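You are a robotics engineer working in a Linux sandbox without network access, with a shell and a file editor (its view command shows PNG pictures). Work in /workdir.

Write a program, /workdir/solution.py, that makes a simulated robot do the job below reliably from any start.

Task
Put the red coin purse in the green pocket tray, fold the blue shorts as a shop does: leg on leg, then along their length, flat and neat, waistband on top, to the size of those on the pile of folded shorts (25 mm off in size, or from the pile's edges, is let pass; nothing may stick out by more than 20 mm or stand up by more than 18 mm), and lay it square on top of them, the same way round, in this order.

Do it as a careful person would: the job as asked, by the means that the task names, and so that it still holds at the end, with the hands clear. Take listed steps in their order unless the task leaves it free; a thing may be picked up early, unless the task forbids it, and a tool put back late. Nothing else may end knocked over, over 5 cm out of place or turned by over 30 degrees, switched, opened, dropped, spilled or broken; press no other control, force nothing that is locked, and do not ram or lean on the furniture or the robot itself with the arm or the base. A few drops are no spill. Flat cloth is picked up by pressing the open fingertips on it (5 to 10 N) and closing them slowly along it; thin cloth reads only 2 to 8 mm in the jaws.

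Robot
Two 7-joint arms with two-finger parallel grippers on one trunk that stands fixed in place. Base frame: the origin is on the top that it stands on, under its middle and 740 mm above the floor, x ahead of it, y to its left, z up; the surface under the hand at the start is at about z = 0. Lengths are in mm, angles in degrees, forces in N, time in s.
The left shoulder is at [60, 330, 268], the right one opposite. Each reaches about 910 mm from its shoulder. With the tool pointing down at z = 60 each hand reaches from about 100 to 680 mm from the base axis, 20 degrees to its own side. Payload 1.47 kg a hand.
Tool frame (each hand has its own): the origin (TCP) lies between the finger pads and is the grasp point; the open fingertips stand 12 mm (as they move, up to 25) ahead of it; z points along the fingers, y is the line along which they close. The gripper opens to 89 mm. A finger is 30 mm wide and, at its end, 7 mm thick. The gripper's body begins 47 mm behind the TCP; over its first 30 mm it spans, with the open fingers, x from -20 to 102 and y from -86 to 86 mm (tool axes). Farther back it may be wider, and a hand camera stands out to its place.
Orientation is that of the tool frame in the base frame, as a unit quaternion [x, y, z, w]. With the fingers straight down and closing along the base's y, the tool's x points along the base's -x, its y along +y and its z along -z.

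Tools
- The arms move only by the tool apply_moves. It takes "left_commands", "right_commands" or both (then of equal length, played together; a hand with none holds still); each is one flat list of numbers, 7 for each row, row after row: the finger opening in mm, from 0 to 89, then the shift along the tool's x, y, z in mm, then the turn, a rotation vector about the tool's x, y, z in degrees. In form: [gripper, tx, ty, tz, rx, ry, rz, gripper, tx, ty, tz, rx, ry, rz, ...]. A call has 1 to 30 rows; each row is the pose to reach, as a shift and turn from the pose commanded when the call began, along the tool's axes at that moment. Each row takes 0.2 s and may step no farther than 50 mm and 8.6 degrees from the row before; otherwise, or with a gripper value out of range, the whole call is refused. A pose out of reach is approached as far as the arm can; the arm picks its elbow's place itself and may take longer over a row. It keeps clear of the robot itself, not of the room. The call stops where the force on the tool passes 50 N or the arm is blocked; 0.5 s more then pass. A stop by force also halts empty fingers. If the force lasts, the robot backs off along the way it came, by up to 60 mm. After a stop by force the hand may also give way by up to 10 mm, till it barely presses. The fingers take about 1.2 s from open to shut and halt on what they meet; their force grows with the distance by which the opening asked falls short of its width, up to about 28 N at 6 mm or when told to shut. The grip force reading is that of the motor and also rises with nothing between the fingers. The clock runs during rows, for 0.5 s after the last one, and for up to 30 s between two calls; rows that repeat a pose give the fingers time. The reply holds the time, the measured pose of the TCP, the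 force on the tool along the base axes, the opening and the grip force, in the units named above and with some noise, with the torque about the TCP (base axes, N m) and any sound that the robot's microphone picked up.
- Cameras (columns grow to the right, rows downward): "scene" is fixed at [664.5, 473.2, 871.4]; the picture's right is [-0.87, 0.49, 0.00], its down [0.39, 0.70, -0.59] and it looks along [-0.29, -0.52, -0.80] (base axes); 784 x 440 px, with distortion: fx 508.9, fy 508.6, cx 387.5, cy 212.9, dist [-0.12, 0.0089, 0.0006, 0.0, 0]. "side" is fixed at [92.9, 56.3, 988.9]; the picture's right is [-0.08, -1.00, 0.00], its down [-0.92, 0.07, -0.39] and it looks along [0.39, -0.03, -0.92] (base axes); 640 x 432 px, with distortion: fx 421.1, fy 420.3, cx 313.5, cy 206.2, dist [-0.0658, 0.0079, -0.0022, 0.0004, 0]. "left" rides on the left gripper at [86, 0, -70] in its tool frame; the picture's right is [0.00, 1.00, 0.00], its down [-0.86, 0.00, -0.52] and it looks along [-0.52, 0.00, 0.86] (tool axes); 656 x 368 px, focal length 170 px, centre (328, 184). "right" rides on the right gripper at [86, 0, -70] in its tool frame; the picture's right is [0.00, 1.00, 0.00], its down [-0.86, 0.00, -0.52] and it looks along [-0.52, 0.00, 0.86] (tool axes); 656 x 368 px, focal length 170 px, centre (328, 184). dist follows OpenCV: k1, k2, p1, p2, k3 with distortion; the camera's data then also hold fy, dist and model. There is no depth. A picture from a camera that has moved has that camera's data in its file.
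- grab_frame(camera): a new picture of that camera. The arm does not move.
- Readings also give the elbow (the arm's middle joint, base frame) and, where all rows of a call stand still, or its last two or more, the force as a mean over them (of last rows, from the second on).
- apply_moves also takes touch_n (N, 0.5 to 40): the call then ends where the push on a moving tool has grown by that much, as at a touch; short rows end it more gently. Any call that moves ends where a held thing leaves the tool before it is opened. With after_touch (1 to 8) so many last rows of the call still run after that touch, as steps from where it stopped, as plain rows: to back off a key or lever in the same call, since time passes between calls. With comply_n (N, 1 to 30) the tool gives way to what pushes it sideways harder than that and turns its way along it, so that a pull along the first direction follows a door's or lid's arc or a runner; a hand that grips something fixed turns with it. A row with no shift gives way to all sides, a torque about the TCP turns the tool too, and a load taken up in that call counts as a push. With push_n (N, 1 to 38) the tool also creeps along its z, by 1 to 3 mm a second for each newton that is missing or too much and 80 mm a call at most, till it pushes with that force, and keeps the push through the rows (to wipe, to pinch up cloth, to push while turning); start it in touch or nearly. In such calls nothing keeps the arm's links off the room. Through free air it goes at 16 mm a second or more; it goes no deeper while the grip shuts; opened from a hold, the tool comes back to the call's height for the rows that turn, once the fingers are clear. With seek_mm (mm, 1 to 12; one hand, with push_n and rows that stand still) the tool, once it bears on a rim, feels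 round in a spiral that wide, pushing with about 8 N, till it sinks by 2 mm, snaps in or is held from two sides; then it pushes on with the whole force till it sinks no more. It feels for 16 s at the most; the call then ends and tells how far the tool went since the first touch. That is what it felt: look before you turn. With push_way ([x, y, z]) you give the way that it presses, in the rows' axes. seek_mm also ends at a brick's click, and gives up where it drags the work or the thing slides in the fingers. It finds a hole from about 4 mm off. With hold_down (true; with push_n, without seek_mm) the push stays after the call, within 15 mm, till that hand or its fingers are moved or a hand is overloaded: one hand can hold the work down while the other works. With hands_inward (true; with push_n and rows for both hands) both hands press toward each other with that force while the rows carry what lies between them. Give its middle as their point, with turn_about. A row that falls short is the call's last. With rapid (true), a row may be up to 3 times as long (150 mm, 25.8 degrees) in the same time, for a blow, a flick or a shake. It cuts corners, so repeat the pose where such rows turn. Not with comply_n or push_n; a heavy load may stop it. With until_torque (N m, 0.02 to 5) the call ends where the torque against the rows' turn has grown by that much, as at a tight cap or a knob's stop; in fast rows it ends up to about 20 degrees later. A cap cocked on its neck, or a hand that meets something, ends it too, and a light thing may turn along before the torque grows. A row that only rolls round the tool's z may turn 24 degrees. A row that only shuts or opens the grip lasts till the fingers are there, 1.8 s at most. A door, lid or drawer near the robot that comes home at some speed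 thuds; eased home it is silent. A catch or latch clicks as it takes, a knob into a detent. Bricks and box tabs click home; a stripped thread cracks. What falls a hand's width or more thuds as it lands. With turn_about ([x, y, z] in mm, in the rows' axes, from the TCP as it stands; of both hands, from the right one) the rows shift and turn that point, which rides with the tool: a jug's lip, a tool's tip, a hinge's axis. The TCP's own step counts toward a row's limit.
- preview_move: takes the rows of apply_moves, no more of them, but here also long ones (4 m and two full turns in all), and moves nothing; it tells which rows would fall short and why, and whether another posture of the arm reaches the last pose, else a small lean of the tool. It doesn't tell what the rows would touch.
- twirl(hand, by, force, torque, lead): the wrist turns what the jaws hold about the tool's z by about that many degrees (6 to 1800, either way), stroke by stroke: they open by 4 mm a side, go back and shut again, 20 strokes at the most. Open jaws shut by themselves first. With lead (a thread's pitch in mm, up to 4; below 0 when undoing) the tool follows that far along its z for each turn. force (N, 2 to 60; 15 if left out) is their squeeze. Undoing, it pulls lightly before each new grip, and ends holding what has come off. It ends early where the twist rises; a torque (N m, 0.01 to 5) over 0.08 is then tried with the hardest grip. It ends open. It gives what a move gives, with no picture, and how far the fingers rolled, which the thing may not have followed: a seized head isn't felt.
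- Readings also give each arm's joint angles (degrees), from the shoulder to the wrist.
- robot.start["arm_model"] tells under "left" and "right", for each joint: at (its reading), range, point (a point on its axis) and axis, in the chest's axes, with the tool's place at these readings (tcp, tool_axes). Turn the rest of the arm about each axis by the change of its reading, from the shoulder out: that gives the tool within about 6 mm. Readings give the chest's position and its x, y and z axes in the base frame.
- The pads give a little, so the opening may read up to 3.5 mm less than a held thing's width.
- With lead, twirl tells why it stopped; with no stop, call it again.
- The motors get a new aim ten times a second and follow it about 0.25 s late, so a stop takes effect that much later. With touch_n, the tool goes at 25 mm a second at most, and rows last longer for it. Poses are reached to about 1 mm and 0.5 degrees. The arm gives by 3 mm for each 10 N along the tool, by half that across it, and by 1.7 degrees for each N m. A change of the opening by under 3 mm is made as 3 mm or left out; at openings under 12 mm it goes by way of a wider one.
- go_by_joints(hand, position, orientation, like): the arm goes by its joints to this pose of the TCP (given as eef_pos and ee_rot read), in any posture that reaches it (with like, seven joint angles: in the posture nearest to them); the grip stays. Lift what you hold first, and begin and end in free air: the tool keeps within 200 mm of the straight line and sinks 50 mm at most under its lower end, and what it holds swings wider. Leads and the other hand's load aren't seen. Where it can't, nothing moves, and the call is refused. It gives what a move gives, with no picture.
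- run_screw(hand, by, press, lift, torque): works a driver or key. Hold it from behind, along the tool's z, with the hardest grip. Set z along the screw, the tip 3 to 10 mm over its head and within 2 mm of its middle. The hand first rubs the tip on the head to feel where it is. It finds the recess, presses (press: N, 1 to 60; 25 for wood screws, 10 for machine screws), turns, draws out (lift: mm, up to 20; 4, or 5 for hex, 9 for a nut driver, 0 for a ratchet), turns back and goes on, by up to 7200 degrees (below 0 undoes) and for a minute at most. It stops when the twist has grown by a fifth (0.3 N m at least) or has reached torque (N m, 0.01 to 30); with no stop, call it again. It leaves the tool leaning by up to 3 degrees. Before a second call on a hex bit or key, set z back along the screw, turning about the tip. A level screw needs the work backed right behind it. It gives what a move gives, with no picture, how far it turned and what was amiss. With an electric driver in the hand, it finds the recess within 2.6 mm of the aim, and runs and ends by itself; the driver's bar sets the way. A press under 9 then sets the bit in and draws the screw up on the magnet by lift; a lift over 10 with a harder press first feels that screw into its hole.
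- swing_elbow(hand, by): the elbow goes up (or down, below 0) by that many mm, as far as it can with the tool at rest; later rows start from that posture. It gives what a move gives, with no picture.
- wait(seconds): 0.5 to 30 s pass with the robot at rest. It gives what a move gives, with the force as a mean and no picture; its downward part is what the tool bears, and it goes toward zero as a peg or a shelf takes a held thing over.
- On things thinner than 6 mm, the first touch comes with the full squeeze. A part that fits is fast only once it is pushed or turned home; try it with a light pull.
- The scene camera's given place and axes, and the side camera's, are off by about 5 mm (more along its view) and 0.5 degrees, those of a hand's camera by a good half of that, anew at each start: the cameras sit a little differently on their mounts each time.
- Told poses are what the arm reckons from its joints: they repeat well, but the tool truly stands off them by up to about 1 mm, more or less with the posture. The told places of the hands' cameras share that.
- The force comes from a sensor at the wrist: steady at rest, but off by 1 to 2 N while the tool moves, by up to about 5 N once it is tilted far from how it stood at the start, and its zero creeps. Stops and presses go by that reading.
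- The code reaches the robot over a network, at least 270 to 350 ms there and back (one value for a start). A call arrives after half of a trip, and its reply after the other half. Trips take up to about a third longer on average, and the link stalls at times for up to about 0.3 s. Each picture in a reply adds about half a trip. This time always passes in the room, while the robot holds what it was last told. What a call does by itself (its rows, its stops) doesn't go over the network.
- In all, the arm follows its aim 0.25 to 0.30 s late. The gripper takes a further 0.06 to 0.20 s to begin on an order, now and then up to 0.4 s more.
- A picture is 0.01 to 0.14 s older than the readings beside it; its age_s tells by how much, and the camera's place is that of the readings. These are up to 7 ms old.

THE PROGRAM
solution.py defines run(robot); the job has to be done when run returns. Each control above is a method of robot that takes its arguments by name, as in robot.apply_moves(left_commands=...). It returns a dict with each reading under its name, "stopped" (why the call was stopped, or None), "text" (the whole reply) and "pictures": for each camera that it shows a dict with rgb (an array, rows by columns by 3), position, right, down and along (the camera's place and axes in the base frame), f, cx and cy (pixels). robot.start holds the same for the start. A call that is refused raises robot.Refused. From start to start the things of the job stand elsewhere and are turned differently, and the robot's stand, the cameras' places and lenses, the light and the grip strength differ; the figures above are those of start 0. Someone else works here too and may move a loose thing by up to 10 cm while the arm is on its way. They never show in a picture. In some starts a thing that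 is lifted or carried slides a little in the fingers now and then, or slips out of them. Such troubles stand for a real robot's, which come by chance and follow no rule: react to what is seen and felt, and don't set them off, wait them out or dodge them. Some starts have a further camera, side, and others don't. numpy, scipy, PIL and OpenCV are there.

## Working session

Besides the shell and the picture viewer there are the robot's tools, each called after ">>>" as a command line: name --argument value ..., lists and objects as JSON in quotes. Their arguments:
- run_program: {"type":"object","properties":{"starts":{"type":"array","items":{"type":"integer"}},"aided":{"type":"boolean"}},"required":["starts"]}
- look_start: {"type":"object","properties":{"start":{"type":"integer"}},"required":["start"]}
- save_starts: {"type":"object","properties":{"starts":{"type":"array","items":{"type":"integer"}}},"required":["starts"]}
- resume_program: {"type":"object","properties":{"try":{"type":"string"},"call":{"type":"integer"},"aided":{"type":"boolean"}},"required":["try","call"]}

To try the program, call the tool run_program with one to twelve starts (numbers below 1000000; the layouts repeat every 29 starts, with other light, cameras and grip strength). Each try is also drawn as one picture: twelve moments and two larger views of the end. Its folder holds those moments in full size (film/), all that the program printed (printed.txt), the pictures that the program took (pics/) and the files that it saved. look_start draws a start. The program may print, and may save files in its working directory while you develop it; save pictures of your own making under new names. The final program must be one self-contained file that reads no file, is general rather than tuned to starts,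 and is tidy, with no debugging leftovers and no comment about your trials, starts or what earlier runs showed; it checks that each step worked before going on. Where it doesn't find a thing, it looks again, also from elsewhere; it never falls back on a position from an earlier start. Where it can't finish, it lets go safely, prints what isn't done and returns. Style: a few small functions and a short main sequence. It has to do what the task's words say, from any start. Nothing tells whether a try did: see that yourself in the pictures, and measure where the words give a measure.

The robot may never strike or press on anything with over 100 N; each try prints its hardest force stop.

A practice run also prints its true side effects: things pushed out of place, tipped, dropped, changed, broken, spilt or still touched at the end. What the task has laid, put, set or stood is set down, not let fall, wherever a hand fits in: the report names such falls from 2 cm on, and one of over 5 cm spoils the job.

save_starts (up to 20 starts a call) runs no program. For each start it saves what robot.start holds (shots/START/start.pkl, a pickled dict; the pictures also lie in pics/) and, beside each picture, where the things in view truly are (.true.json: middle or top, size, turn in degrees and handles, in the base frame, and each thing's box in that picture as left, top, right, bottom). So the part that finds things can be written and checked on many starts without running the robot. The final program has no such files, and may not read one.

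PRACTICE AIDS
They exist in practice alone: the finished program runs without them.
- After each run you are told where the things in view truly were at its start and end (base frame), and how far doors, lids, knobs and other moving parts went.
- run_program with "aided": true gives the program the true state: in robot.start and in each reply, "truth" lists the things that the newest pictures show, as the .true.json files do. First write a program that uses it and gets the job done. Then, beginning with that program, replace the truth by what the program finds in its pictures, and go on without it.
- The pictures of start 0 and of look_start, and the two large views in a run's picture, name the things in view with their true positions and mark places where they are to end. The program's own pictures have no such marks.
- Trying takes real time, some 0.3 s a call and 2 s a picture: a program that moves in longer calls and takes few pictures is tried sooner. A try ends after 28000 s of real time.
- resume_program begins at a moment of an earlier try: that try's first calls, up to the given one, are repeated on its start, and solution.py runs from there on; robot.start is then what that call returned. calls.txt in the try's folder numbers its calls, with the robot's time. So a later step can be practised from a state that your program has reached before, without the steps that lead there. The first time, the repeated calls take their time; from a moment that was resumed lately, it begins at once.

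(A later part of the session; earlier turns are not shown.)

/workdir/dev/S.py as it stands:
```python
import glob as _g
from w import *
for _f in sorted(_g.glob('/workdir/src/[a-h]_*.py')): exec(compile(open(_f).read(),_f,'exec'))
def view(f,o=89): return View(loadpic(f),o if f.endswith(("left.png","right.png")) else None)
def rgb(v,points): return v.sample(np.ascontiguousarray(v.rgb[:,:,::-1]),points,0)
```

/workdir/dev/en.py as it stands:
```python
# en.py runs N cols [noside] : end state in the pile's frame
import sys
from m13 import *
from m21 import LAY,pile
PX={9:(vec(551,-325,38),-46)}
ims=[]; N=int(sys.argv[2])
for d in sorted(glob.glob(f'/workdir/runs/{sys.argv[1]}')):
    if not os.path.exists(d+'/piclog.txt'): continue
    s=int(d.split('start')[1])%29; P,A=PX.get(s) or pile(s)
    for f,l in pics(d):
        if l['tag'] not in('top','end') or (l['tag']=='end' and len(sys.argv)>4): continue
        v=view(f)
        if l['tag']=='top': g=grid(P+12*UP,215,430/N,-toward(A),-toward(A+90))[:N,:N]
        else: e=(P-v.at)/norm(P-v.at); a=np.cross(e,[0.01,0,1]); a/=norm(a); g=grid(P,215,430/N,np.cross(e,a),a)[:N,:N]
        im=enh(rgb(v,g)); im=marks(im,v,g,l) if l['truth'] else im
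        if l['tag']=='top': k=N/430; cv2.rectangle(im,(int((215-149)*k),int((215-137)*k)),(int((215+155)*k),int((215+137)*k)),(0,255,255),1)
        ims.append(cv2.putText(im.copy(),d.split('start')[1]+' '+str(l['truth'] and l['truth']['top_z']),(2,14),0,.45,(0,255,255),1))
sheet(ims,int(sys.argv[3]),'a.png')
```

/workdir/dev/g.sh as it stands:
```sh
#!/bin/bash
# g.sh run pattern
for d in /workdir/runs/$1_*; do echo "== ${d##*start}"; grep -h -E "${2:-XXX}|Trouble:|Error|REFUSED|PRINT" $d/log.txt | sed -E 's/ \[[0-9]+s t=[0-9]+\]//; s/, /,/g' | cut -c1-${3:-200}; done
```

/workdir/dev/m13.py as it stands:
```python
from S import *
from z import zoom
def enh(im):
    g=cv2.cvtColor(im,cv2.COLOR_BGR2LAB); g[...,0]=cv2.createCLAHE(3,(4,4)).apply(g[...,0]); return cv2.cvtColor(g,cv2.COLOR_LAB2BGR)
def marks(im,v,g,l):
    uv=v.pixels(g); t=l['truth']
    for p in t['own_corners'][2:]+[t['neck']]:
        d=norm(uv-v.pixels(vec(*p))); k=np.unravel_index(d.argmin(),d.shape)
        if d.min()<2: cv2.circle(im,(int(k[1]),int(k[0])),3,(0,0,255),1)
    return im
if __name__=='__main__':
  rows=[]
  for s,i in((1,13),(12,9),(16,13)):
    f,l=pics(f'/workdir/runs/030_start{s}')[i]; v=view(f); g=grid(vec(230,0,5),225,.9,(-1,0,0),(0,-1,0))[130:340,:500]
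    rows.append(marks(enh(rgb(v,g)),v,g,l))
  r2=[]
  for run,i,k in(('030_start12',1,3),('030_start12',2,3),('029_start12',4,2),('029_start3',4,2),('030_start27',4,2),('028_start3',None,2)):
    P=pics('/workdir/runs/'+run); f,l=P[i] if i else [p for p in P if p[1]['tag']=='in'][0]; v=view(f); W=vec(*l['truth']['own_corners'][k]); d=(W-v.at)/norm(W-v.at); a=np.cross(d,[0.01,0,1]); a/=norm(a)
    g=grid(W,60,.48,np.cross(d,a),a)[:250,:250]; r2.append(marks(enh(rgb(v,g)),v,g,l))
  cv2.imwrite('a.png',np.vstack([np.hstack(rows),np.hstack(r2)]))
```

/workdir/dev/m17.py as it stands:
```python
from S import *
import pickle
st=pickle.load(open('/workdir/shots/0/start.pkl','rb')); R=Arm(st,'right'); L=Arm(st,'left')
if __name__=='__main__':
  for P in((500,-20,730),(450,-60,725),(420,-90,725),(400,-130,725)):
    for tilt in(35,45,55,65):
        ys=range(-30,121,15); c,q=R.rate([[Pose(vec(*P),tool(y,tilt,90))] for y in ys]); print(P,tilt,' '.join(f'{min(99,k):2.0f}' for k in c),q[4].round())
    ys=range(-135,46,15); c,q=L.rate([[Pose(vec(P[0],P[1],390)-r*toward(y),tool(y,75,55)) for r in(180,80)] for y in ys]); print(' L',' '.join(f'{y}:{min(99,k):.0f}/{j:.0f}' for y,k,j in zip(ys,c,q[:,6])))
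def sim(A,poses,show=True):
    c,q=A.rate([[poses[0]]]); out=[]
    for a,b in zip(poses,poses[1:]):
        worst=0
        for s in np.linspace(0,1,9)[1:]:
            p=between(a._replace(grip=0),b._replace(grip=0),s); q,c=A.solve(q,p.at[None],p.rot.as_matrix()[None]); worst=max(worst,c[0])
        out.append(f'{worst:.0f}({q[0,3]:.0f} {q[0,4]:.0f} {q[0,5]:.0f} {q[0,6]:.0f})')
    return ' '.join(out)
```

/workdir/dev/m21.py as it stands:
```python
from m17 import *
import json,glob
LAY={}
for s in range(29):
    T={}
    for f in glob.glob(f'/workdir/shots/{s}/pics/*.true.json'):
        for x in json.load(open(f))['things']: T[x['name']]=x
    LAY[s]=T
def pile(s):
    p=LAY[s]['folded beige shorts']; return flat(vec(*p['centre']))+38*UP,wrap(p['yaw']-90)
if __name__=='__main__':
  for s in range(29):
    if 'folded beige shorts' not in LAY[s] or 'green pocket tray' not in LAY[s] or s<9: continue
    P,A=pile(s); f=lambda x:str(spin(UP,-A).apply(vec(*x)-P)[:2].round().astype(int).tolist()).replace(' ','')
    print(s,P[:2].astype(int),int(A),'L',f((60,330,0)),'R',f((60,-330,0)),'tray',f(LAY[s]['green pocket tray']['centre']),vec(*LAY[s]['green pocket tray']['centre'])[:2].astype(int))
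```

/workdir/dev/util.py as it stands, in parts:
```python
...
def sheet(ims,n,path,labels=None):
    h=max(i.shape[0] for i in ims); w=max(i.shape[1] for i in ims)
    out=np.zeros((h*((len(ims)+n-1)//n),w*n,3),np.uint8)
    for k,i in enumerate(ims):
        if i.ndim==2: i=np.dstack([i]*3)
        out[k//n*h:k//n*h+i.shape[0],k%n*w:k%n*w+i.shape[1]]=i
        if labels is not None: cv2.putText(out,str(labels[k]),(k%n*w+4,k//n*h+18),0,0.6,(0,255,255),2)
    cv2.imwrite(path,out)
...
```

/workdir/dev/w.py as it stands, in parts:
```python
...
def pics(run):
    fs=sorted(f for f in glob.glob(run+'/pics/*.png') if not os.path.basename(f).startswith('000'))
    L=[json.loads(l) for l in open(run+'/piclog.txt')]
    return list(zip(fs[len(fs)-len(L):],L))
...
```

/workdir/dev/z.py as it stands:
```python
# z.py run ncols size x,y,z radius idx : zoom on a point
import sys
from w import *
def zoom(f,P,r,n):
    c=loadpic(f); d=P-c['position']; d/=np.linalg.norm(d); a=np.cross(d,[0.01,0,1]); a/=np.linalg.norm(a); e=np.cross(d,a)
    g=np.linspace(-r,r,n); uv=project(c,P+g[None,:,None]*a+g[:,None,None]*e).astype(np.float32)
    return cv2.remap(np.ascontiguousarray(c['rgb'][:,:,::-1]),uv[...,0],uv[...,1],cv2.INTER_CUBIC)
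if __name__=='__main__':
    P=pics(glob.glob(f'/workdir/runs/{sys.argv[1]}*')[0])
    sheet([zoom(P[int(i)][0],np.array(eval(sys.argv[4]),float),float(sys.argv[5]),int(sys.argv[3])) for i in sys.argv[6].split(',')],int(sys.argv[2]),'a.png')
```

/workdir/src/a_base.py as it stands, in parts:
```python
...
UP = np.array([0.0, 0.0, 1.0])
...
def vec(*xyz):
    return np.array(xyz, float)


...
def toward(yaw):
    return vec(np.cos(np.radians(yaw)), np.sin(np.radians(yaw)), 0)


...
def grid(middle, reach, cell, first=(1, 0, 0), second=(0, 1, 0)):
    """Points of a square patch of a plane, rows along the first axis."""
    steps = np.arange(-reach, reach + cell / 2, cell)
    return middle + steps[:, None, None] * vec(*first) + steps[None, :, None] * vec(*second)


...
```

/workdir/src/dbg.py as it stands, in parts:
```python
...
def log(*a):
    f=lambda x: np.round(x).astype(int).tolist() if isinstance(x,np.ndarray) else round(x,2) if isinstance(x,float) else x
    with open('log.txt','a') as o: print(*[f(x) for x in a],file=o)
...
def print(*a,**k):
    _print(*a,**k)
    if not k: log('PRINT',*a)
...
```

>>> run_program --starts '[29,30,32,33,34,35,36,37,39,45,51,56]' --aided true

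```text
start 29: the program ran to its end; ended at 259 s after 131 calls; force stops 0; side effects: none; picture: runs/102_start29/film.png
truly, at the start (base frame, mm): red coin purse middle [443.0, -11.0, 10.0], turned 171.0 degrees; din dish top [364.0, 203.0, 4.0], turned 165.0 degrees; blue shorts middle [676.0, -215.0, 34.0], its own corners (two of the hem, then the upper outer ends) [[723.0, -214.0, 1.0], [683.0, -90.0, 1.0], [582.0, -116.0, 5.0], [592.0, -266.0, 2.0]], the middle of its top edge [638.0, -146.0, 1.0], 18% lying open; green pocket tray middle [364.0, 203.0, 11.0], turned 165.0 degrees; folded beige shorts middle [619.0, 225.0, 30.0], turned 91.0 degrees; folded grey shorts middle [638.0, 239.0, 14.0], turned 88.0 degrees
truly, at the end (base frame, mm): red coin purse middle [443.0, -11.0, 10.0], turned 171.0 degrees; din dish top [364.0, 203.0, 4.0], turned 165.0 degrees; blue shorts middle [676.0, -215.0, 34.0], its own corners (two of the hem, then the upper outer ends) [[723.0, -214.0, 1.0], [683.0, -90.0, 1.0], [582.0, -116.0, 5.0], [592.0, -266.0, 2.0]], the middle of its top edge [638.0, -146.0, 1.0], 18% lying open; green pocket tray middle [364.0, 203.0, 11.0], turned 165.0 degrees; folded beige shorts middle [619.0, 225.0, 30.0], turned 91.0 degrees; folded grey shorts middle [638.0, 239.0, 14.0], turned 88.0 degrees; linen board middle [621.0, 229.0, 3.0], turned 90.0 degrees
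Trying the purse again: the purse could not be taken
Trying the purse again: the purse could not be taken
Trying the purse again: the purse could not be taken
Trying the purse again: the purse could not be taken
Trying the purse again: the purse could not be taken

start 30: the program ran to its end; ended at 59 s after 32 calls; force stops 0; side effects: none; picture: runs/102_start30/film.png
truly, at the start (base frame, mm): red coin purse middle [208.0, -128.0, 10.0], turned 142.0 degrees; din dish top [370.0, 121.0, 4.0], turned 149.0 degrees; blue shorts middle [295.0, -381.0, 34.0], its own corners (two of the hem, then the upper outer ends) [[320.0, -421.0, 1.0], [405.0, -323.0, 1.0], [331.0, -250.0, 6.0], [208.0, -336.0, 2.0]], the middle of its top edge [334.0, -313.0, 1.0], 18% lying open; folded beige shorts middle [517.0, -83.0, 30.0], turned 44.0 degrees; folded grey shorts middle [539.0, -88.0, 14.0], turned 41.0 degrees; linen board middle [522.0, -82.0, 3.0], turned 43.0 degrees; green pocket tray middle [370.0, 121.0, 11.0], turned 149.0 degrees
truly, at the end (base frame, mm): red coin purse middle [368.0, 120.0, 14.0], turned 59.0 degrees; din dish top [370.0, 121.0, 4.0], turned 149.0 degrees; blue shorts middle [295.0, -381.0, 34.0], its own corners (two of the hem, then the upper outer ends) [[320.0, -421.0, 1.0], [405.0, -323.0, 1.0], [331.0, -250.0, 6.0], [208.0, -336.0, 2.0]], the middle of its top edge [334.0, -313.0, 1.0], 18% lying open; folded beige shorts middle [517.0, -83.0, 30.0], turned 44.0 degrees; folded grey shorts middle [539.0, -88.0, 14.0], turned 41.0 degrees; linen board middle [522.0, -82.0, 3.0], turned 43.0 degrees

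start 32: the program ran to its end; ended at 210 s after 94 calls; force stops 0; side effects: none; picture: runs/102_start32/film.png
truly, at the start (base frame, mm): red coin purse middle [383.0, -444.0, 10.0], turned 132.0 degrees; din dish top [454.0, -200.0, 4.0], turned 131.0 degrees; blue shorts middle [416.0, -709.0, 34.0], its own corners (two of the hem, then the upper outer ends) [[444.0, -746.0, 1.0], [520.0, -640.0, 1.0], [440.0, -575.0, 5.0], [325.0, -671.0, 2.0]], the middle of its top edge [448.0, -638.0, 1.0], 18% lying open; green pocket tray middle [454.0, -200.0, 11.0], turned 131.0 degrees; folded beige shorts middle [655.0, -358.0, 30.0], turned 43.0 degrees
truly, at the end (base frame, mm): red coin purse middle [456.0, -199.0, 14.0], turned -139.0 degrees; din dish top [454.0, -200.0, 4.0], turned 131.0 degrees; blue shorts middle [617.0, -362.0, 54.0], its own corners (two of the hem, then the upper outer ends) [[608.0, -223.0, 34.0], [724.0, -245.0, 41.0], [554.0, -223.0, 45.0], [580.0, -240.0, 46.0]], the middle of its top edge [433.0, -347.0, 46.0], 30% lying open; folded beige shorts middle [655.0, -358.0, 30.0], turned 43.0 degrees; folded grey shorts middle [677.0, -365.0, 14.0], turned 41.0 degrees; linen board middle [660.0, -357.0, 3.0], turned 42.0 degrees; green pocket tray middle [454.0, -200.0, 11.0], turned 131.0 degrees

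start 33: the program ran to its end; ended at 222 s after 102 calls; force stops 0; side effects: none; picture: runs/102_start33/film.png
truly, at the start (base frame, mm): red coin purse middle [362.0, -324.0, 10.0], turned 133.0 degrees; din dish top [521.0, -79.0, 4.0], turned 148.0 degrees; blue shorts middle [415.0, -639.0, 34.0], its own corners (two of the hem, then the upper outer ends) [[443.0, -676.0, 1.0], [520.0, -571.0, 1.0], [440.0, -505.0, 5.0], [324.0, -600.0, 2.0]], the middle of its top edge [448.0, -568.0, 1.0], 18% lying open; green pocket tray middle [521.0, -79.0, 11.0], turned 148.0 degrees
truly, at the end (base frame, mm): red coin purse middle [524.0, -75.0, 14.0], turned 57.0 degrees; din dish top [522.0, -79.0, 4.0], turned 148.0 degrees; blue shorts middle [659.0, -306.0, 53.0], its own corners (two of the hem, then the upper outer ends) [[656.0, -157.0, 48.0], [763.0, -141.0, 20.0], [563.0, -180.0, 42.0], [601.0, -178.0, 43.0]], the middle of its top edge [465.0, -310.0, 42.0], 31% lying open; folded beige shorts middle [664.0, -282.0, 30.0], turned 49.0 degrees; folded grey shorts middle [685.0, -285.0, 14.0], turned 47.0 degrees; linen board middle [669.0, -280.0, 3.0], turned 48.0 degrees; green pocket tray middle [522.0, -79.0, 11.0], turned 148.0 degrees

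start 34: the program ran to its end; ended at 197 s after 94 calls; force stops 0; side effects: none; picture: runs/102_start34/film.png
truly, at the start (base frame, mm): red coin purse middle [447.0, 10.0, 10.0], turned -150.0 degrees; din dish top [370.0, 157.0, 4.0], turned -170.0 degrees; blue shorts middle [639.0, -218.0, 34.0], its own corners (two of the hem, then the upper outer ends) [[682.0, -237.0, 1.0], [698.0, -108.0, 1.0], [595.0, -89.0, 5.0], [542.0, -229.0, 2.0]], the middle of its top edge [634.0, -140.0, 1.0], 18% lying open; green pocket tray middle [370.0, 157.0, 11.0], turned -170.0 degrees; folded beige shorts middle [619.0, 233.0, 30.0], turned 90.0 degrees; folded grey shorts middle [638.0, 247.0, 14.0], turned 88.0 degrees; linen board middle [621.0, 237.0, 3.0], turned 89.0 degrees
truly, at the end (base frame, mm): red coin purse middle [370.0, 155.0, 14.0], turned -79.0 degrees; din dish top [370.0, 157.0, 4.0], turned -170.0 degrees; blue shorts middle [634.0, 198.0, 54.0], its own corners (two of the hem, then the upper outer ends) [[518.0, 275.0, 44.0], [602.0, 393.0, 27.0], [491.0, 250.0, 50.0], [531.0, 255.0, 47.0]], the middle of its top edge [492.0, 75.0, 44.0], 32% lying open; folded beige shorts middle [618.0, 233.0, 30.0], turned 90.0 degrees; folded grey shorts middle [638.0, 247.0, 14.0], turned 88.0 degrees; linen board middle [621.0, 237.0, 3.0], turned 89.0 degrees; green pocket tray middle [370.0, 157.0, 11.0], turned -170.0 degrees

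start 35: the program ran to its end; ended at 241 s after 108 calls; force stops 0; side effects: none; picture: runs/102_start35/film.png
truly, at the start (base frame, mm): red coin purse middle [308.0, -361.0, 10.0], turned 161.0 degrees; din dish top [374.0, -154.0, 4.0], turned 164.0 degrees; blue shorts middle [297.0, -616.0, 34.0], its own corners (two of the hem, then the upper outer ends) [[309.0, -661.0, 1.0], [420.0, -594.0, 1.0], [371.0, -502.0, 5.0], [228.0, -547.0, 2.0]], the middle of its top edge [355.0, -563.0, 1.0], 18% lying open; folded beige shorts middle [582.0, -308.0, 30.0], turned 47.0 degrees; folded grey shorts middle [605.0, -311.0, 14.0], turned 44.0 degrees; linen board middle [586.0, -307.0, 3.0], turned 46.0 degrees; green pocket tray middle [374.0, -154.0, 11.0], turned 164.0 degrees
truly, at the end (base frame, mm): red coin purse middle [375.0, -153.0, 14.0], turned 75.0 degrees; din dish top [374.0, -154.0, 4.0], turned 164.0 degrees; blue shorts middle [580.0, -326.0, 52.0], its own corners (two of the hem, then the upper outer ends) [[619.0, -151.0, 43.0], [665.0, -194.0, 41.0], [504.0, -200.0, 54.0], [505.0, -202.0, 41.0]], the middle of its top edge [381.0, -334.0, 48.0], 32% lying open; folded beige shorts middle [582.0, -308.0, 30.0], turned 47.0 degrees; folded grey shorts middle [605.0, -311.0, 14.0], turned 44.0 degrees; linen board middle [586.0, -307.0, 3.0], turned 46.0 degrees; green pocket tray middle [374.0, -154.0, 11.0], turned 164.0 degrees
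Trying the purse again: stopped in row 5 (right hand): the held thing left the tool; the commanded pose is now the measured one

start 36: the program ran to its end; ended at 213 s after 94 calls; force stops 0; side effects: none; picture: runs/102_start36/film.png
truly, at the start (base frame, mm): red coin purse middle [340.0, -341.0, 10.0], turned 115.0 degrees; din dish top [422.0, -88.0, 4.0], turned 152.0 degrees; blue shorts middle [347.0, -622.0, 34.0], its own corners (two of the hem, then the upper outer ends) [[373.0, -660.0, 1.0], [454.0, -559.0, 1.0], [377.0, -489.0, 5.0], [258.0, -581.0, 2.0]], the middle of its top edge [383.0, -552.0, 1.0], 18% lying open; green pocket tray middle [422.0, -88.0, 11.0], turned 152.0 degrees; folded beige shorts middle [586.0, -278.0, 30.0], turned 45.0 degrees; folded grey shorts middle [609.0, -282.0, 14.0], turned 42.0 degrees; linen board middle [591.0, -276.0, 3.0], turned 44.0 degrees
truly, at the end (base frame, mm): red coin purse middle [418.0, -90.0, 14.0], turned 61.0 degrees; din dish top [422.0, -87.0, 4.0], turned 152.0 degrees; blue shorts middle [558.0, -269.0, 52.0], its own corners (two of the hem, then the upper outer ends) [[582.0, -110.0, 7.0], [683.0, -154.0, 34.0], [471.0, -149.0, 45.0], [486.0, -154.0, 30.0]], the middle of its top edge [361.0, -291.0, 37.0], 32% lying open; folded beige shorts middle [586.0, -278.0, 30.0], turned 45.0 degrees; folded grey shorts middle [609.0, -282.0, 14.0], turned 42.0 degrees; linen board middle [591.0, -276.0, 3.0], turned 44.0 degrees; green pocket tray middle [422.0, -87.0, 11.0], turned 152.0 degrees

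start 37: the program ran to its end; ended at 212 s after 93 calls; force stops 0; side effects: none; picture: runs/102_start37/film.png
truly, at the start (base frame, mm): red coin purse middle [338.0, -187.0, 10.0], turned 138.0 degrees; din dish top [415.0, -25.0, 4.0], turned 104.0 degrees; blue shorts middle [322.0, -496.0, 34.0], its own corners (two of the hem, then the upper outer ends) [[337.0, -541.0, 1.0], [442.0, -464.0, 1.0], [386.0, -377.0, 5.0], [247.0, -432.0, 2.0]], the middle of its top edge [375.0, -439.0, 1.0], 18% lying open; green pocket tray middle [415.0, -25.0, 11.0], turned 104.0 degrees; folded beige shorts middle [635.0, -178.0, 30.0], turned 45.0 degrees; folded grey shorts middle [659.0, -182.0, 14.0], turned 42.0 degrees
truly, at the end (base frame, mm): red coin purse middle [415.0, -23.0, 14.0], turned -166.0 degrees; din dish top [415.0, -25.0, 4.0], turned 104.0 degrees; blue shorts middle [606.0, -193.0, 56.0], its own corners (two of the hem, then the upper outer ends) [[600.0, -57.0, 40.0], [723.0, -67.0, 49.0], [548.0, -73.0, 45.0], [578.0, -79.0, 47.0]], the middle of its top edge [429.0, -192.0, 39.0], 30% lying open; folded beige shorts middle [635.0, -178.0, 30.0], turned 45.0 degrees; folded grey shorts middle [658.0, -182.0, 14.0], turned 42.0 degrees; linen board middle [640.0, -177.0, 3.0], turned 44.0 degrees; green pocket tray middle [415.0, -25.0, 11.0], turned 104.0 degrees

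start 39: the program ran to its end; ended at 208 s after 94 calls; force stops 0; side effects: none; picture: runs/102_start39/film.png
truly, at the start (base frame, mm): red coin purse middle [333.0, -242.0, 10.0], turned 104.0 degrees; din dish top [441.0, -101.0, 4.0], turned 135.0 degrees; blue shorts middle [365.0, -608.0, 34.0], its own corners (two of the hem, then the upper outer ends) [[386.0, -650.0, 1.0], [480.0, -561.0, 1.0], [413.0, -481.0, 5.0], [282.0, -555.0, 2.0]], the middle of its top edge [410.0, -545.0, 1.0], 18% lying open; green pocket tray middle [441.0, -101.0, 11.0], turned 135.0 degrees; folded beige shorts middle [632.0, -239.0, 30.0], turned 47.0 degrees; folded grey shorts middle [655.0, -242.0, 14.0], turned 44.0 degrees; linen board middle [637.0, -238.0, 3.0], turned 46.0 degrees
truly, at the end (base frame, mm): red coin purse middle [443.0, -99.0, 14.0], turned 45.0 degrees; din dish top [441.0, -101.0, 4.0], turned 135.0 degrees; blue shorts middle [638.0, -238.0, 52.0], its own corners (two of the hem, then the upper outer ends) [[676.0, -76.0, 41.0], [773.0, -102.0, -25.0], [528.0, -120.0, 50.0], [558.0, -124.0, 41.0]], the middle of its top edge [428.0, -259.0, 45.0], 33% lying open; folded beige shorts middle [632.0, -239.0, 30.0], turned 47.0 degrees; folded grey shorts middle [655.0, -242.0, 14.0], turned 44.0 degrees; linen board middle [637.0, -238.0, 3.0], turned 46.0 degrees; green pocket tray middle [441.0, -101.0, 11.0], turned 135.0 degrees

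start 45: the program ran to its end; ended at 249 s after 116 calls; force stops 0; side effects: din shorts is still touched; picture: runs/102_start45/film.png
truly, at the start (base frame, mm): red coin purse middle [479.0, 297.0, 10.0], turned -145.0 degrees; din dish top [238.0, 429.0, 4.0], turned -135.0 degrees; blue shorts middle [772.0, 303.0, 34.0], its own corners (two of the hem, then the upper outer ends) [[809.0, 332.0, 1.0], [702.0, 406.0, 1.0], [638.0, 325.0, 5.0], [737.0, 212.0, 2.0]], the middle of its top edge [701.0, 335.0, 1.0], 18% lying open; folded beige shorts middle [422.0, 592.0, 30.0], turned 139.0 degrees; folded grey shorts middle [425.0, 613.0, 14.0], turned 136.0 degrees; linen board middle [420.0, 596.0, 3.0], turned 137.0 degrees; green pocket tray middle [238.0, 429.0, 11.0], turned -135.0 degrees
truly, at the end (base frame, mm): red coin purse middle [238.0, 427.0, 14.0], turned 135.0 degrees; din dish top [238.0, 429.0, 4.0], turned -135.0 degrees; blue shorts middle [260.0, 411.0, 347.0], its own corners (two of the hem, then the upper outer ends) [[221.0, 501.0, 92.0], [222.0, 449.0, 68.0], [171.0, 464.0, 511.0], [168.0, 452.0, 513.0]], the middle of its top edge [254.0, 311.0, 565.0], 8% lying open
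Trying the purse again: stopped in row 8 (left hand): the held thing left the tool; the commanded pose is now the measured one

start 51: the program ran to its end; ended at 205 s after 94 calls; force stops 0; side effects: none; picture: runs/102_start51/film.png
truly, at the start (base frame, mm): red coin purse middle [322.0, -368.0, 10.0], turned 123.0 degrees; din dish top [429.0, -101.0, 4.0], turned 155.0 degrees; blue shorts middle [312.0, -611.0, 34.0], its own corners (two of the hem, then the upper outer ends) [[326.0, -655.0, 1.0], [432.0, -580.0, 1.0], [377.0, -492.0, 5.0], [238.0, -546.0, 2.0]], the middle of its top edge [365.0, -554.0, 1.0], 18% lying open; green pocket tray middle [429.0, -101.0, 11.0], turned 155.0 degrees; folded beige shorts middle [603.0, -295.0, 30.0], turned 47.0 degrees
truly, at the end (base frame, mm): red coin purse middle [429.0, -99.0, 14.0], turned 65.0 degrees; din dish top [429.0, -101.0, 4.0], turned 155.0 degrees; blue shorts middle [581.0, -284.0, 51.0], its own corners (two of the hem, then the upper outer ends) [[608.0, -158.0, 25.0], [690.0, -164.0, 36.0], [499.0, -160.0, 46.0], [527.0, -164.0, 38.0]], the middle of its top edge [396.0, -298.0, 39.0], 32% lying open; folded beige shorts middle [602.0, -295.0, 30.0], turned 47.0 degrees; folded grey shorts middle [626.0, -298.0, 14.0], turned 44.0 degrees; linen board middle [607.0, -294.0, 3.0], turned 45.0 degrees; green pocket tray middle [429.0, -101.0, 11.0], turned 155.0 degrees

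start 56: the program ran to its end; ended at 99 s after 43 calls; force stops 0; side effects: red coin purse was let fall 3 cm into its place; picture: runs/102_start56/film.png
truly, at the start (base frame, mm): red coin purse middle [279.0, -361.0, 10.0], turned 72.0 degrees; din dish top [468.0, -261.0, 4.0], turned 103.0 degrees; blue shorts middle [97.0, -579.0, 34.0], its own corners (two of the hem, then the upper outer ends) [[80.0, -623.0, 1.0], [210.0, -631.0, 1.0], [223.0, -528.0, 5.0], [80.0, -483.0, 2.0]], the middle of its top edge [174.0, -569.0, 1.0], 18% lying open; green pocket tray middle [468.0, -261.0, 11.0], turned 103.0 degrees
truly, at the end (base frame, mm): red coin purse middle [247.0, -353.0, 10.0], turned 70.0 degrees; din dish top [468.0, -261.0, 4.0], turned 103.0 degrees; blue shorts middle [97.0, -579.0, 34.0], its own corners (two of the hem, then the upper outer ends) [[80.0, -623.0, 1.0], [210.0, -631.0, 1.0], [223.0, -528.0, 5.0], [80.0, -483.0, 2.0]], the middle of its top edge [174.0, -569.0, 1.0], 18% lying open; folded beige shorts middle [502.0, -516.0, 30.0], turned -1.0 degrees; green pocket tray middle [468.0, -261.0, 11.0], turned 103.0 degrees; folded grey shorts middle [515.0, -536.0, 14.0], turned -3.0 degrees; linen board middle [507.0, -519.0, 3.0], turned -2.0 degrees
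Trying the purse again: stopped in row 5 (right hand): the held thing left the tool; the commanded pose is now the measured one
Trying the purse again: the right arm found no way
Trying the purse again: the right arm found no way
Trying the purse again: the right arm found no way
Trying the purse again: the right arm found no way
```

```bash
cd /workdir/dev; ./g.sh '102' "^(WTOOL|HANG|END|N )" 130; python3 en.py '102_*' 230 6
```

```text
== 29
PRINT Trying the purse again: the purse could not be taken
PRINT Trying the purse again: the purse could not be taken
PRINT Trying the purse again: the purse could not be taken
PRINT Trying the purse again: the purse could not be taken
PRINT Trying the purse again: the purse could not be taken
<run_path>.Trouble: the purse is not in the tray
== 30
<run_path>.Trouble: a hand could not reach its place
== 32
WTOOL 73 [[-20,0,-15],[-20,2,14],[161,-7,-48]] 6.5
HANG [[-132,52,36],[-49,134,47],[-140,147,470],[-110,161,470],[-168,5,527]] box [-140,-117] [-38,166] top 565.0
N 90 20
END [[-133,56,-4],[-39,127,3],[-170,16,7],[-140,24,8],[-160,-157,8]] box [-160,-164] [85,133] top 79.0
== 33
WTOOL 81 [[-9,-1,-23],[-29,1,7],[160,0,-41]] 4.9
HANG [[-92,100,42],[-32,190,70],[-122,136,479],[-101,165,471],[-150,0,519]] box [-150,-77] [-16,200] top 565.0
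N 98 0
END [[-90,91,10],[-21,174,-18],[-144,12,4],[-117,39,5],[-132,-150,4]] box [-133,-150] [129,187] top 82.0
== 34
WTOOL 73 [[-21,-2,-9],[-17,7,28],[162,-4,-39]] 5.5
HANG [[-107,41,18],[-36,159,40],[-113,154,462],[-76,161,457],[-153,1,512]] box [-113,-61] [-23,187] top 554.0
N 90 0
END [[-102,50,6],[-18,167,-11],[-129,25,12],[-89,30,9],[-129,-150,6]] box [-129,-150] [142,176] top 91.0
== 35
PRINT Trying the purse again: stopped in row 5 (right hand): the held thing left the tool; the commanded pose is now the measured 
WTOOL 87 [[-21,-2,-7],[-22,1,-3],[166,-3,-35]] 6.0
HANG [[-76,145,45],[-15,142,45],[-109,154,473],[-106,157,471],[-144,-5,523]] box [-144,-65] [1,169] top 562.0
N 104 0
END [[-82,144,5],[-19,145,3],[-131,29,16],[-129,28,3],[-128,-153,10]] box [-128,-153] [137,144] top 75.0
== 36
WTOOL 73 [[-19,-2,-11],[-26,3,-2],[164,-2,-35]] 7.1
HANG [[-89,134,27],[-20,166,40],[-116,151,469],[-107,160,463],[-143,-5,517]] box [-143,-46] [-4,183] top 556.0
N 90 0
END [[-120,119,-31],[-18,161,-4],[-169,12,7],[-155,20,-8],[-144,-166,-1]] box [-144,-166] [110,156] top 83.0
== 37
WTOOL 72 [[-12,-1,-16],[-25,0,11],[166,2,-40]] 6.5
HANG [[-103,79,27],[-21,153,42],[-115,145,465],[-93,167,465],[-143,-1,519]] box [-102,-104] [-12,174] top 560.0
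N 89 0
END [[-111,63,2],[-18,144,11],[-136,14,7],[-111,31,9],[-134,-154,1]] box [-134,-175] [120,147] top 93.0
== 39
WTOOL 73 [[-13,-4,-38],[-22,2,-12],[169,1,-40]] 4.9
HANG [[-85,139,42],[-6,203,73],[-138,133,472],[-117,153,465],[-145,-4,524]] box [-145,-52] [-4,219] top 562.0
N 90 0
END [[-83,149,3],[5,197,-63],[-159,15,12],[-135,33,3],[-135,-155,7]] box [-135,-155] [120,183] top 79.0
== 45
PRINT Trying the purse again: stopped in row 8 (left hand): the held thing left the tool; the commanded pose is now the measured o
WTOOL 110 [[-20,2,1],[-19,0,-8],[169,2,-34]] 5.6
<run_path>.Trouble: a hand could not reach its place
== 51
WTOOL 73 [[-20,-1,-16],[-31,1,0],[161,3,-37]] 6.5
HANG [[-89,111,25],[-24,153,39],[-117,146,465],[-106,163,460],[-144,-3,512]] box [-106,-99] [-9,172] top 556.0
N 90 0
END [[-87,105,-13],[-24,157,-2],[-165,28,8],[-142,45,0],[-145,-143,1]] box [-145,-143] [119,152] top 91.0
== 56
PRINT Trying the purse again: stopped in row 5 (right hand): the held thing left the tool; the commanded pose is now the measured 
PRINT Trying the purse again: the right arm found no way
PRINT Trying the purse again: the right arm found no way
PRINT Trying the purse again: the right arm found no way
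PRINT Trying the purse again: the right arm found no way
<run_path>.Trouble: the purse is not in the trayTraceback (most recent call last):
  File "/workdir/dev/en.py", line 9, in <module>
    s=int(d.split('start')[1])%29; P,A=PX.get(s) or pile(s)
                                                    ~~~~^^^
  File "/workdir/dev/m21.py", line 10, in pile
    p=LAY[s]['folded beige shorts']; return flat(vec(*p['centre']))+38*UP,wrap(p['yaw']-90)
      ~~~~~~^^^^^^^^^^^^^^^^^^^^^^^
KeyError: 'folded beige shorts'
```

View /workdir/dev/a.png

```text
The path /workdir/dev/a.png does not exist. Please provide a valid path.
```

```bash
cd /workdir/dev; sed -i "s/^    p=LAY\[s\]\['folded beige shorts'\]; return/    p=LAY[s].get('folded beige shorts') or {9:dict(centre=[551,-325,30],yaw=44),22:dict(centre=[603,-295,30],yaw=47)}[s]; return/" m21.py; python3 en.py '102_*' 200 8; cp a.png e.png
cat > of.py <<'E'
import glob,re,sys,numpy as np
for p in sys.argv[1:]:
  for d in sorted(glob.glob(f'/workdir/runs/{p}_*')):
    t=open(d+'/log.txt').read(); g=lambda k:(lambda m:[float(x) for x in re.findall(r'-?\d+\.?\d*',m[-1])] if m else None)(re.findall(r'^'+k+r' (.*)$',t,re.M))
    b,te,w=g('BAND'),g('TENT'),g('WTOOL')
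    if not(b and te and w): continue
    W=np.array(b[4:13]).reshape(3,3); T=np.array(te[:9]).reshape(3,3); Z=np.array(w[1:10]).reshape(3,3)
    r,l=(0,1) if W[0,1]<W[1,1] else (1,0); I=lambda v:str(np.round(v).astype(int).tolist()).replace(' ','')
    print(d[14:].replace('_start',':'),'yaw %.0f'%b[3],'R=W%d'%(r+2),'ang %.1f'%np.degrees((W[r,0]-W[l,0])/(W[l,1]-W[r,1])),'r',I(W[r]),'l',I(W[l]),'C',I(W[2,:2]),'| tent',I(T[r]),I(T[l]),I(T[2]),te[9],'| d',int(Z[r,2]-Z[l,2]),int(Z[r,0]-Z[l,0]))
E
python3 of.py 081 102; cat bd.py
```

```text
081:0 yaw 3 R=W3 ang -3.2 r [-16,-171,19] l [4,184,10] C [-4,0] | tent [-43,-32,-176] [-54,9,-181] [-35,6,5] 5.6 | d -2 0
081:12 yaw -3 R=W3 ang -1.9 r [3,-180,20] l [15,190,7] C [-2,0] | tent [-52,-23,-179] [-54,29,-179] [-37,5,2] 8.1 | d 3 -6
081:14 yaw 2 R=W3 ang -2.7 r [-12,-177,18] l [5,186,9] C [-5,2] | tent [-47,-39,-175] [-47,5,-179] [-39,6,3] 7.7 | d -15 -2
081:17 yaw 6 R=W3 ang -0.2 r [-5,-168,17] l [-4,187,6] C [-4,-2] | tent [-62,-17,-162] [-51,34,-178] [-39,4,5] 5.9 | d -3 -3
081:19 yaw -10 R=W3 ang -0.6 r [-2,-183,16] l [2,185,10] C [-4,3] | tent [-54,-33,-173] [-40,18,-176] [-37,6,4] 6.0 | d -28 2
081:2 yaw 6 R=W3 ang -1.3 r [12,-173,19] l [20,190,7] C [1,-4] | tent [-64,-2,-167] [-49,53,-171] [-38,0,4] 7.7 | d -21 -1
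081:20 yaw -12 R=W3 ang -2.0 r [-4,-181,15] l [9,189,10] C [0,3] | tent [-57,-22,-175] [-42,36,-178] [-30,10,4] 5.6 | d -20 0
081:9 yaw -11 R=W3 ang -0.3 r [1,-178,16] l [3,187,6] C [1,-7] | tent [-61,-13,-173] [-41,27,-180] [-36,1,-5] 5.9 | d -24 -7
102:32 yaw -12 R=W3 ang -4.1 r [-24,-173,16] l [2,193,8] C [-6,3] | tent [-34,-26,-182] [-61,11,-180] [-49,7,4] 7.1 | d 29 0
102:33 yaw 0 R=W3 ang -3.6 r [-20,-181,14] l [3,184,7] C [-5,-2] | tent [-33,-35,-189] [-67,-10,-165] [-44,-2,2] 5.2 | d 30 -20
102:34 yaw 5 R=W3 ang -2.2 r [-3,-171,22] l [11,193,9] C [-2,7] | tent [-24,-27,-180] [-59,-4,-179] [-40,3,4] 8.7 | d 37 4
102:35 yaw -12 R=W3 ang -0.5 r [-1,-177,15] l [2,191,8] C [-1,3] | tent [-41,-37,-174] [-55,6,-179] [-36,4,6] 6.4 | d 4 -1
102:36 yaw -10 R=W3 ang -2.2 r [1,-179,14] l [15,189,6] C [1,0] | tent [-41,-41,-179] [-60,-7,-177] [-37,1,4] 7.1 | d 9 -7
102:37 yaw 1 R=W3 ang -4.5 r [-18,-179,14] l [10,180,9] C [-4,-3] | tent [-36,-14,-184] [-60,9,-171] [-41,-2,7] 7.3 | d 27 -13
102:39 yaw -12 R=W3 ang -2.2 r [-16,-175,17] l [-2,187,10] C [-5,0] | tent [-48,-25,-179] [-82,2,-166] [-39,-2,10] 6.5 | d 26 -9
102:45 yaw -5 R=W2 ang 2.7 r [8,-180,8] l [-9,176,16] C [2,0] | tent [-37,-31,-176] [-55,9,-175] [-35,-3,9] 6.0 | d 9 -1
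102:51 yaw -7 R=W3 ang -1.4 r [1,-185,17] l [10,190,10] C [-2,0] | tent [-41,-34,-188] [-63,6,-176] [-39,-3,2] 7.9 | d 16 -11
import sys
from m13 import *
ims=[]
for d in sorted(glob.glob(f'/workdir/runs/{sys.argv[1]}')):
    if not os.path.exists(d+'/piclog.txt'): continue
    B=[l for l in open(d+'/log.txt') if l.startswith('BAND')]
    for f,l in pics(d):
        if l['tag']!='take_middle' or not B: continue
        m=vec(*eval(B[0][5:B[0].index(']')+1])); A=float(B[0].split(']')[1].split()[0])
        v=view(f); g=grid(m+60*toward(A)+8*UP,230,460/300,-toward(A),-toward(A+90))[:230,:300]
        im=enh(rgb(v,g)); im=marks(im,v,g,l) if l['truth'] else im
        ims.append(cv2.putText(im.copy(),d.split('start')[1],(2,14),0,.45,(0,255,255),1))
sheet(ims,4,'a.png')
```

View /workdir/dev/e.png

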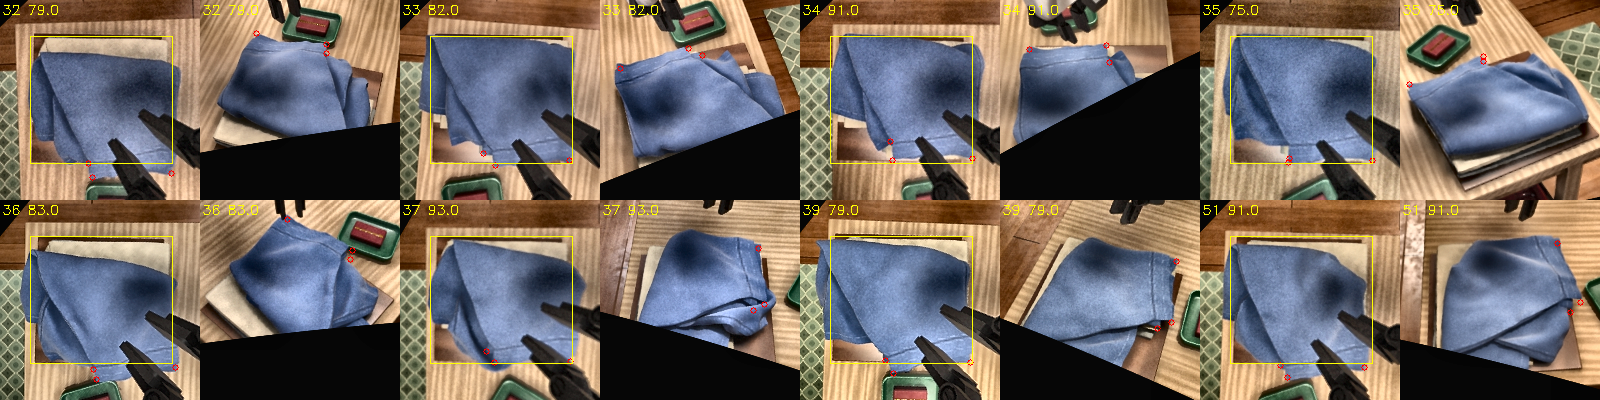

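```bash
cd /workdir/dev; cat > bd2.py <<'E'
import sys,re
from m13 import *
ims=[]
for r in sys.argv[1].split():
    d='/workdir/runs/'+r.replace(':','_start')
    t=open(d+'/log.txt').read(); g_=lambda k:[float(x) for x in re.findall(r'-?\d+\.?\d*',re.findall(r'^'+k+r' (.*)$',t,re.M)[-1])]
    b=g_('BAND'); m=vec(*b[:3]); A=b[3]; w=g_('WTOOL')
    for f,l in pics(d):
        if l['tag']!='take_middle': continue
        v=view(f); g=grid(m+70*toward(A)+8*UP,210,420/380,-toward(A),-toward(A+90))[:290,:380]
        im=rgb(v,g).astype(np.float32).mean(2); im=np.clip(128+420*np.log((cv2.GaussianBlur(im,(0,0),1)+5)/(cv2.GaussianBlur(im,(0,0),25)+5)),0,255).astype(np.uint8); im=cv2.cvtColor(im,cv2.COLOR_GRAY2BGR)
        im=marks(im,v,g,l); im[::12,190]=(0,255,255)
        ims.append(cv2.putText(im.copy(),r+' d=%d'%(w[6]-w[3]),(2,14),0,.5,(0,255,255),1))
sheet(ims,4,'a.png')
E
python3 bd2.py '102:35 102:36 102:51 102:39 102:37 102:32 102:33 102:34'
```

```text
(no output)
```

View /workdir/dev/a.png

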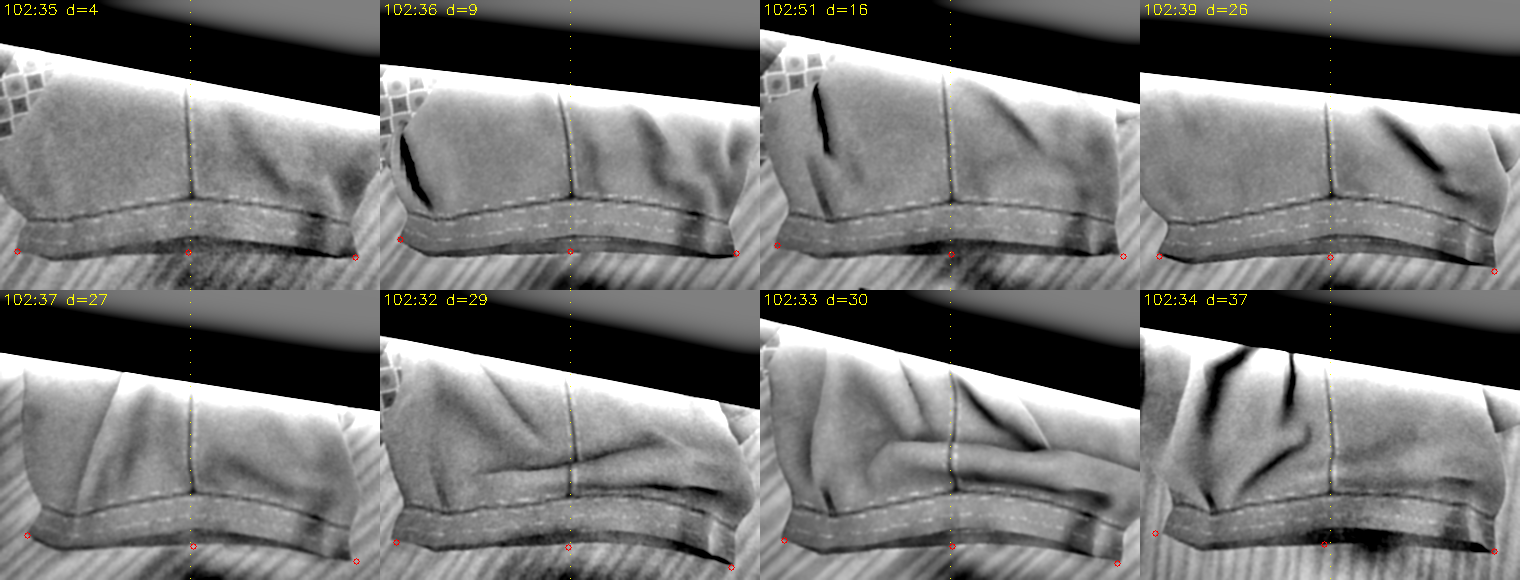

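```bash
cd /workdir/runs; f(){ sed -E 's/ \[[0-9]+s t=[0-9]+\]//; s/\[\[.*\]\]//' | cut -c1-210; }; sed -n 5,16p 102_start29/log.txt | f; echo; grep -v "^ *File\|^    [a-z^]" 102_start30/log.txt | tail -12 | f; echo; grep -v "^ *File\|^    [a-z^]" 102_start45/log.txt| tail -6 | f; echo; sed -n 10,36p 102_start56/log.txt | f
```

```text
#5   pic1 left look  115.0
#6 pick_purse* L(452 -10 130) o=88.8 F(0 -0 -0) q(44 16 -3 114 1 50 -148) 
#8   pic2 left pick_purse  115.0
#9 look* L(398 24 179) o=88.8 F(-0 -0 -0) q(90 -17 -49 146 -28 25 20) 
#10   pic3 left look  115.0
#11 pick_purse* L(451 -11 130) o=88.8 F(0 0 0) q(45 16 -5 114 2 50 -149) 
#13   pic4 left pick_purse  115.0
#14 look* L(397 24 179) o=88.8 F(0 -0 0) q(90 -17 -49 146 -28 24 21) 
#15   pic5 left look  115.0
#16 pick_purse* L(451 -11 130) o=88.8 F(0 -0 0) q(45 16 -4 114 1 50 -148) 
#18   pic6 left pick_purse  115.0
#19 look* L(398 24 179) o=88.8 F(0 -0 -0) q(90 -17 -50 146 -28 25 20) 

#27 pick_corner R(200 -281 182) o=16.0 F(0 1 -0) q(31 -59 13 167 -7 86 129) 
#28 pick_corner* R(215 -336 138) o=16.0 F(1 1 1) q(-23 -37 53 160 1 80 137) 
#30 pick_corner R(215 -336 138) o=80.4 F(1 2 1) q(-23 -37 53 160 1 80 137) 
#31   pic8 right pick_corner  115.0
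#32 pick_corner R(192 -339 96) o=16.4 F(1 2 1) q(-22 -34 58 166 4 73 141) 
      ! ["right hand out of reach, approached as far as the arm can: row 5 (row 5: the arm would meet the robot's body; short by 22.0 mm and 0.0 degrees)"]
CRASH t - rough.at) < 25 and pick_corner(rig, hand, corner.at, seam, band):
                                           ~~~~~~~~~~~^^^^^^^^^^^^^^^^^^^^^^^^^^^^^^^^^^
    ~~~~~~~~^^^^^^^^^^^^^^^^^^^^^^^^^^^^^^^^^^^^^^^^^^^^^^^^^^^^^^^^^^^^^^^^^^^
           ~~~~~~~~~~~~~~^^^^^^^^^^^^^^^^^^^^^^^^^^^^^^^^^^^^^^^^^
<run_path>.Trouble: a hand could not reach its place


CRASH Traceback (most recent call last):
         ~~~~^^^^^^^^^^^^
    ~~~~~~~~~~~^^^^^^^^^^
    ~~~~~~~~~~~~~^^^^^^^^^^^^^^^^^^^^
<run_path>.Trouble: a hand could not reach its place


#11 pick_purse R(278 -364 26) o=48.1 F(1 0 1) q(-30 -23 33 178 32 25 -100) 
#12 stow_purse R(302 -351 136) o=21.3 F(0 0 0) q(-32 -46 29 167 24 58 -88) stopped in row 5 (right hand): the held thing left the tool; the commanded pose is now the measured 
PRINT Trying the purse again: stopped in row 5 (right hand): the held thing left the tool; the commanded pose is now the measured one
#13 set_down R(302 -351 25) o=0.0 F(0 0 0) q(-33 -18 37 174 27 23 -87) 
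#14 set_down R(302 -351 25) o=20.0 F(0 0 0) q(-33 -18 37 174 27 23 -87) 
#15 stow_purse R(302 -351 171) o=72.9 F(1 0 0) q(-32 -50 27 163 22 66 -89) 
#16 look* R(419 -269 201) o=88.8 F(-0 1 1) q(0 -35 11 161 12 31 -8) 
#17   pic3 right look  115.0
#18 look* R(254 -303 179) o=88.8 F(1 0 0) q(15 -47 13 163 -10 76 124) 
#19   pic4 right look  115.0
#20 park* R(385 -388 430) o=88.8 F(-0 2 1) q(-25 -55 8 139 13 62 -11) 
PRINT Trying the purse again: the right arm found no way
#21 set_down R(385 -387 430) o=88.8 F(-0 2 1) q(-25 -56 8 139 13 62 -11) 
#22 stow_purse R(385 -387 170) o=88.8 F(-0 2 1) q(26 -60 -51 173 -77 37 49) 
#23 look* R(418 -270 201) o=88.8 F(-0 2 0) q(-0 -36 11 161 12 32 -8) 
#24   pic5 right look  115.0
#25 look* R(254 -302 179) o=88.8 F(2 0 1) q(15 -47 14 163 -10 76 124) 
#26   pic6 right look  115.0
#27 park* R(385 -387 430) o=88.8 F(-0 2 1) q(-26 -55 8 139 13 61 -11) 
PRINT Trying the purse again: the right arm found no way
#28 set_down R(385 -387 430) o=88.8 F(-0 2 1) q(-25 -55 8 139 13 61 -11) 
#29 stow_purse R(385 -387 170) o=88.8 F(-0 2 1) q(26 -61 -51 173 -76 38 49) 
#30 look* R(419 -270 201) o=88.8 F(-1 1 0) q(0 -35 10 161 11 32 -8) 
#31   pic7 right look  115.0
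#32 look* R(253 -302 179) o=88.8 F(1 0 1) q(15 -47 14 163 -10 76 124) 
#33   pic8 right look  115.0
#34 park* R(385 -388 430) o=88.8 F(-0 3 1) q(-26 -55 8 139 13 61 -11) 
```

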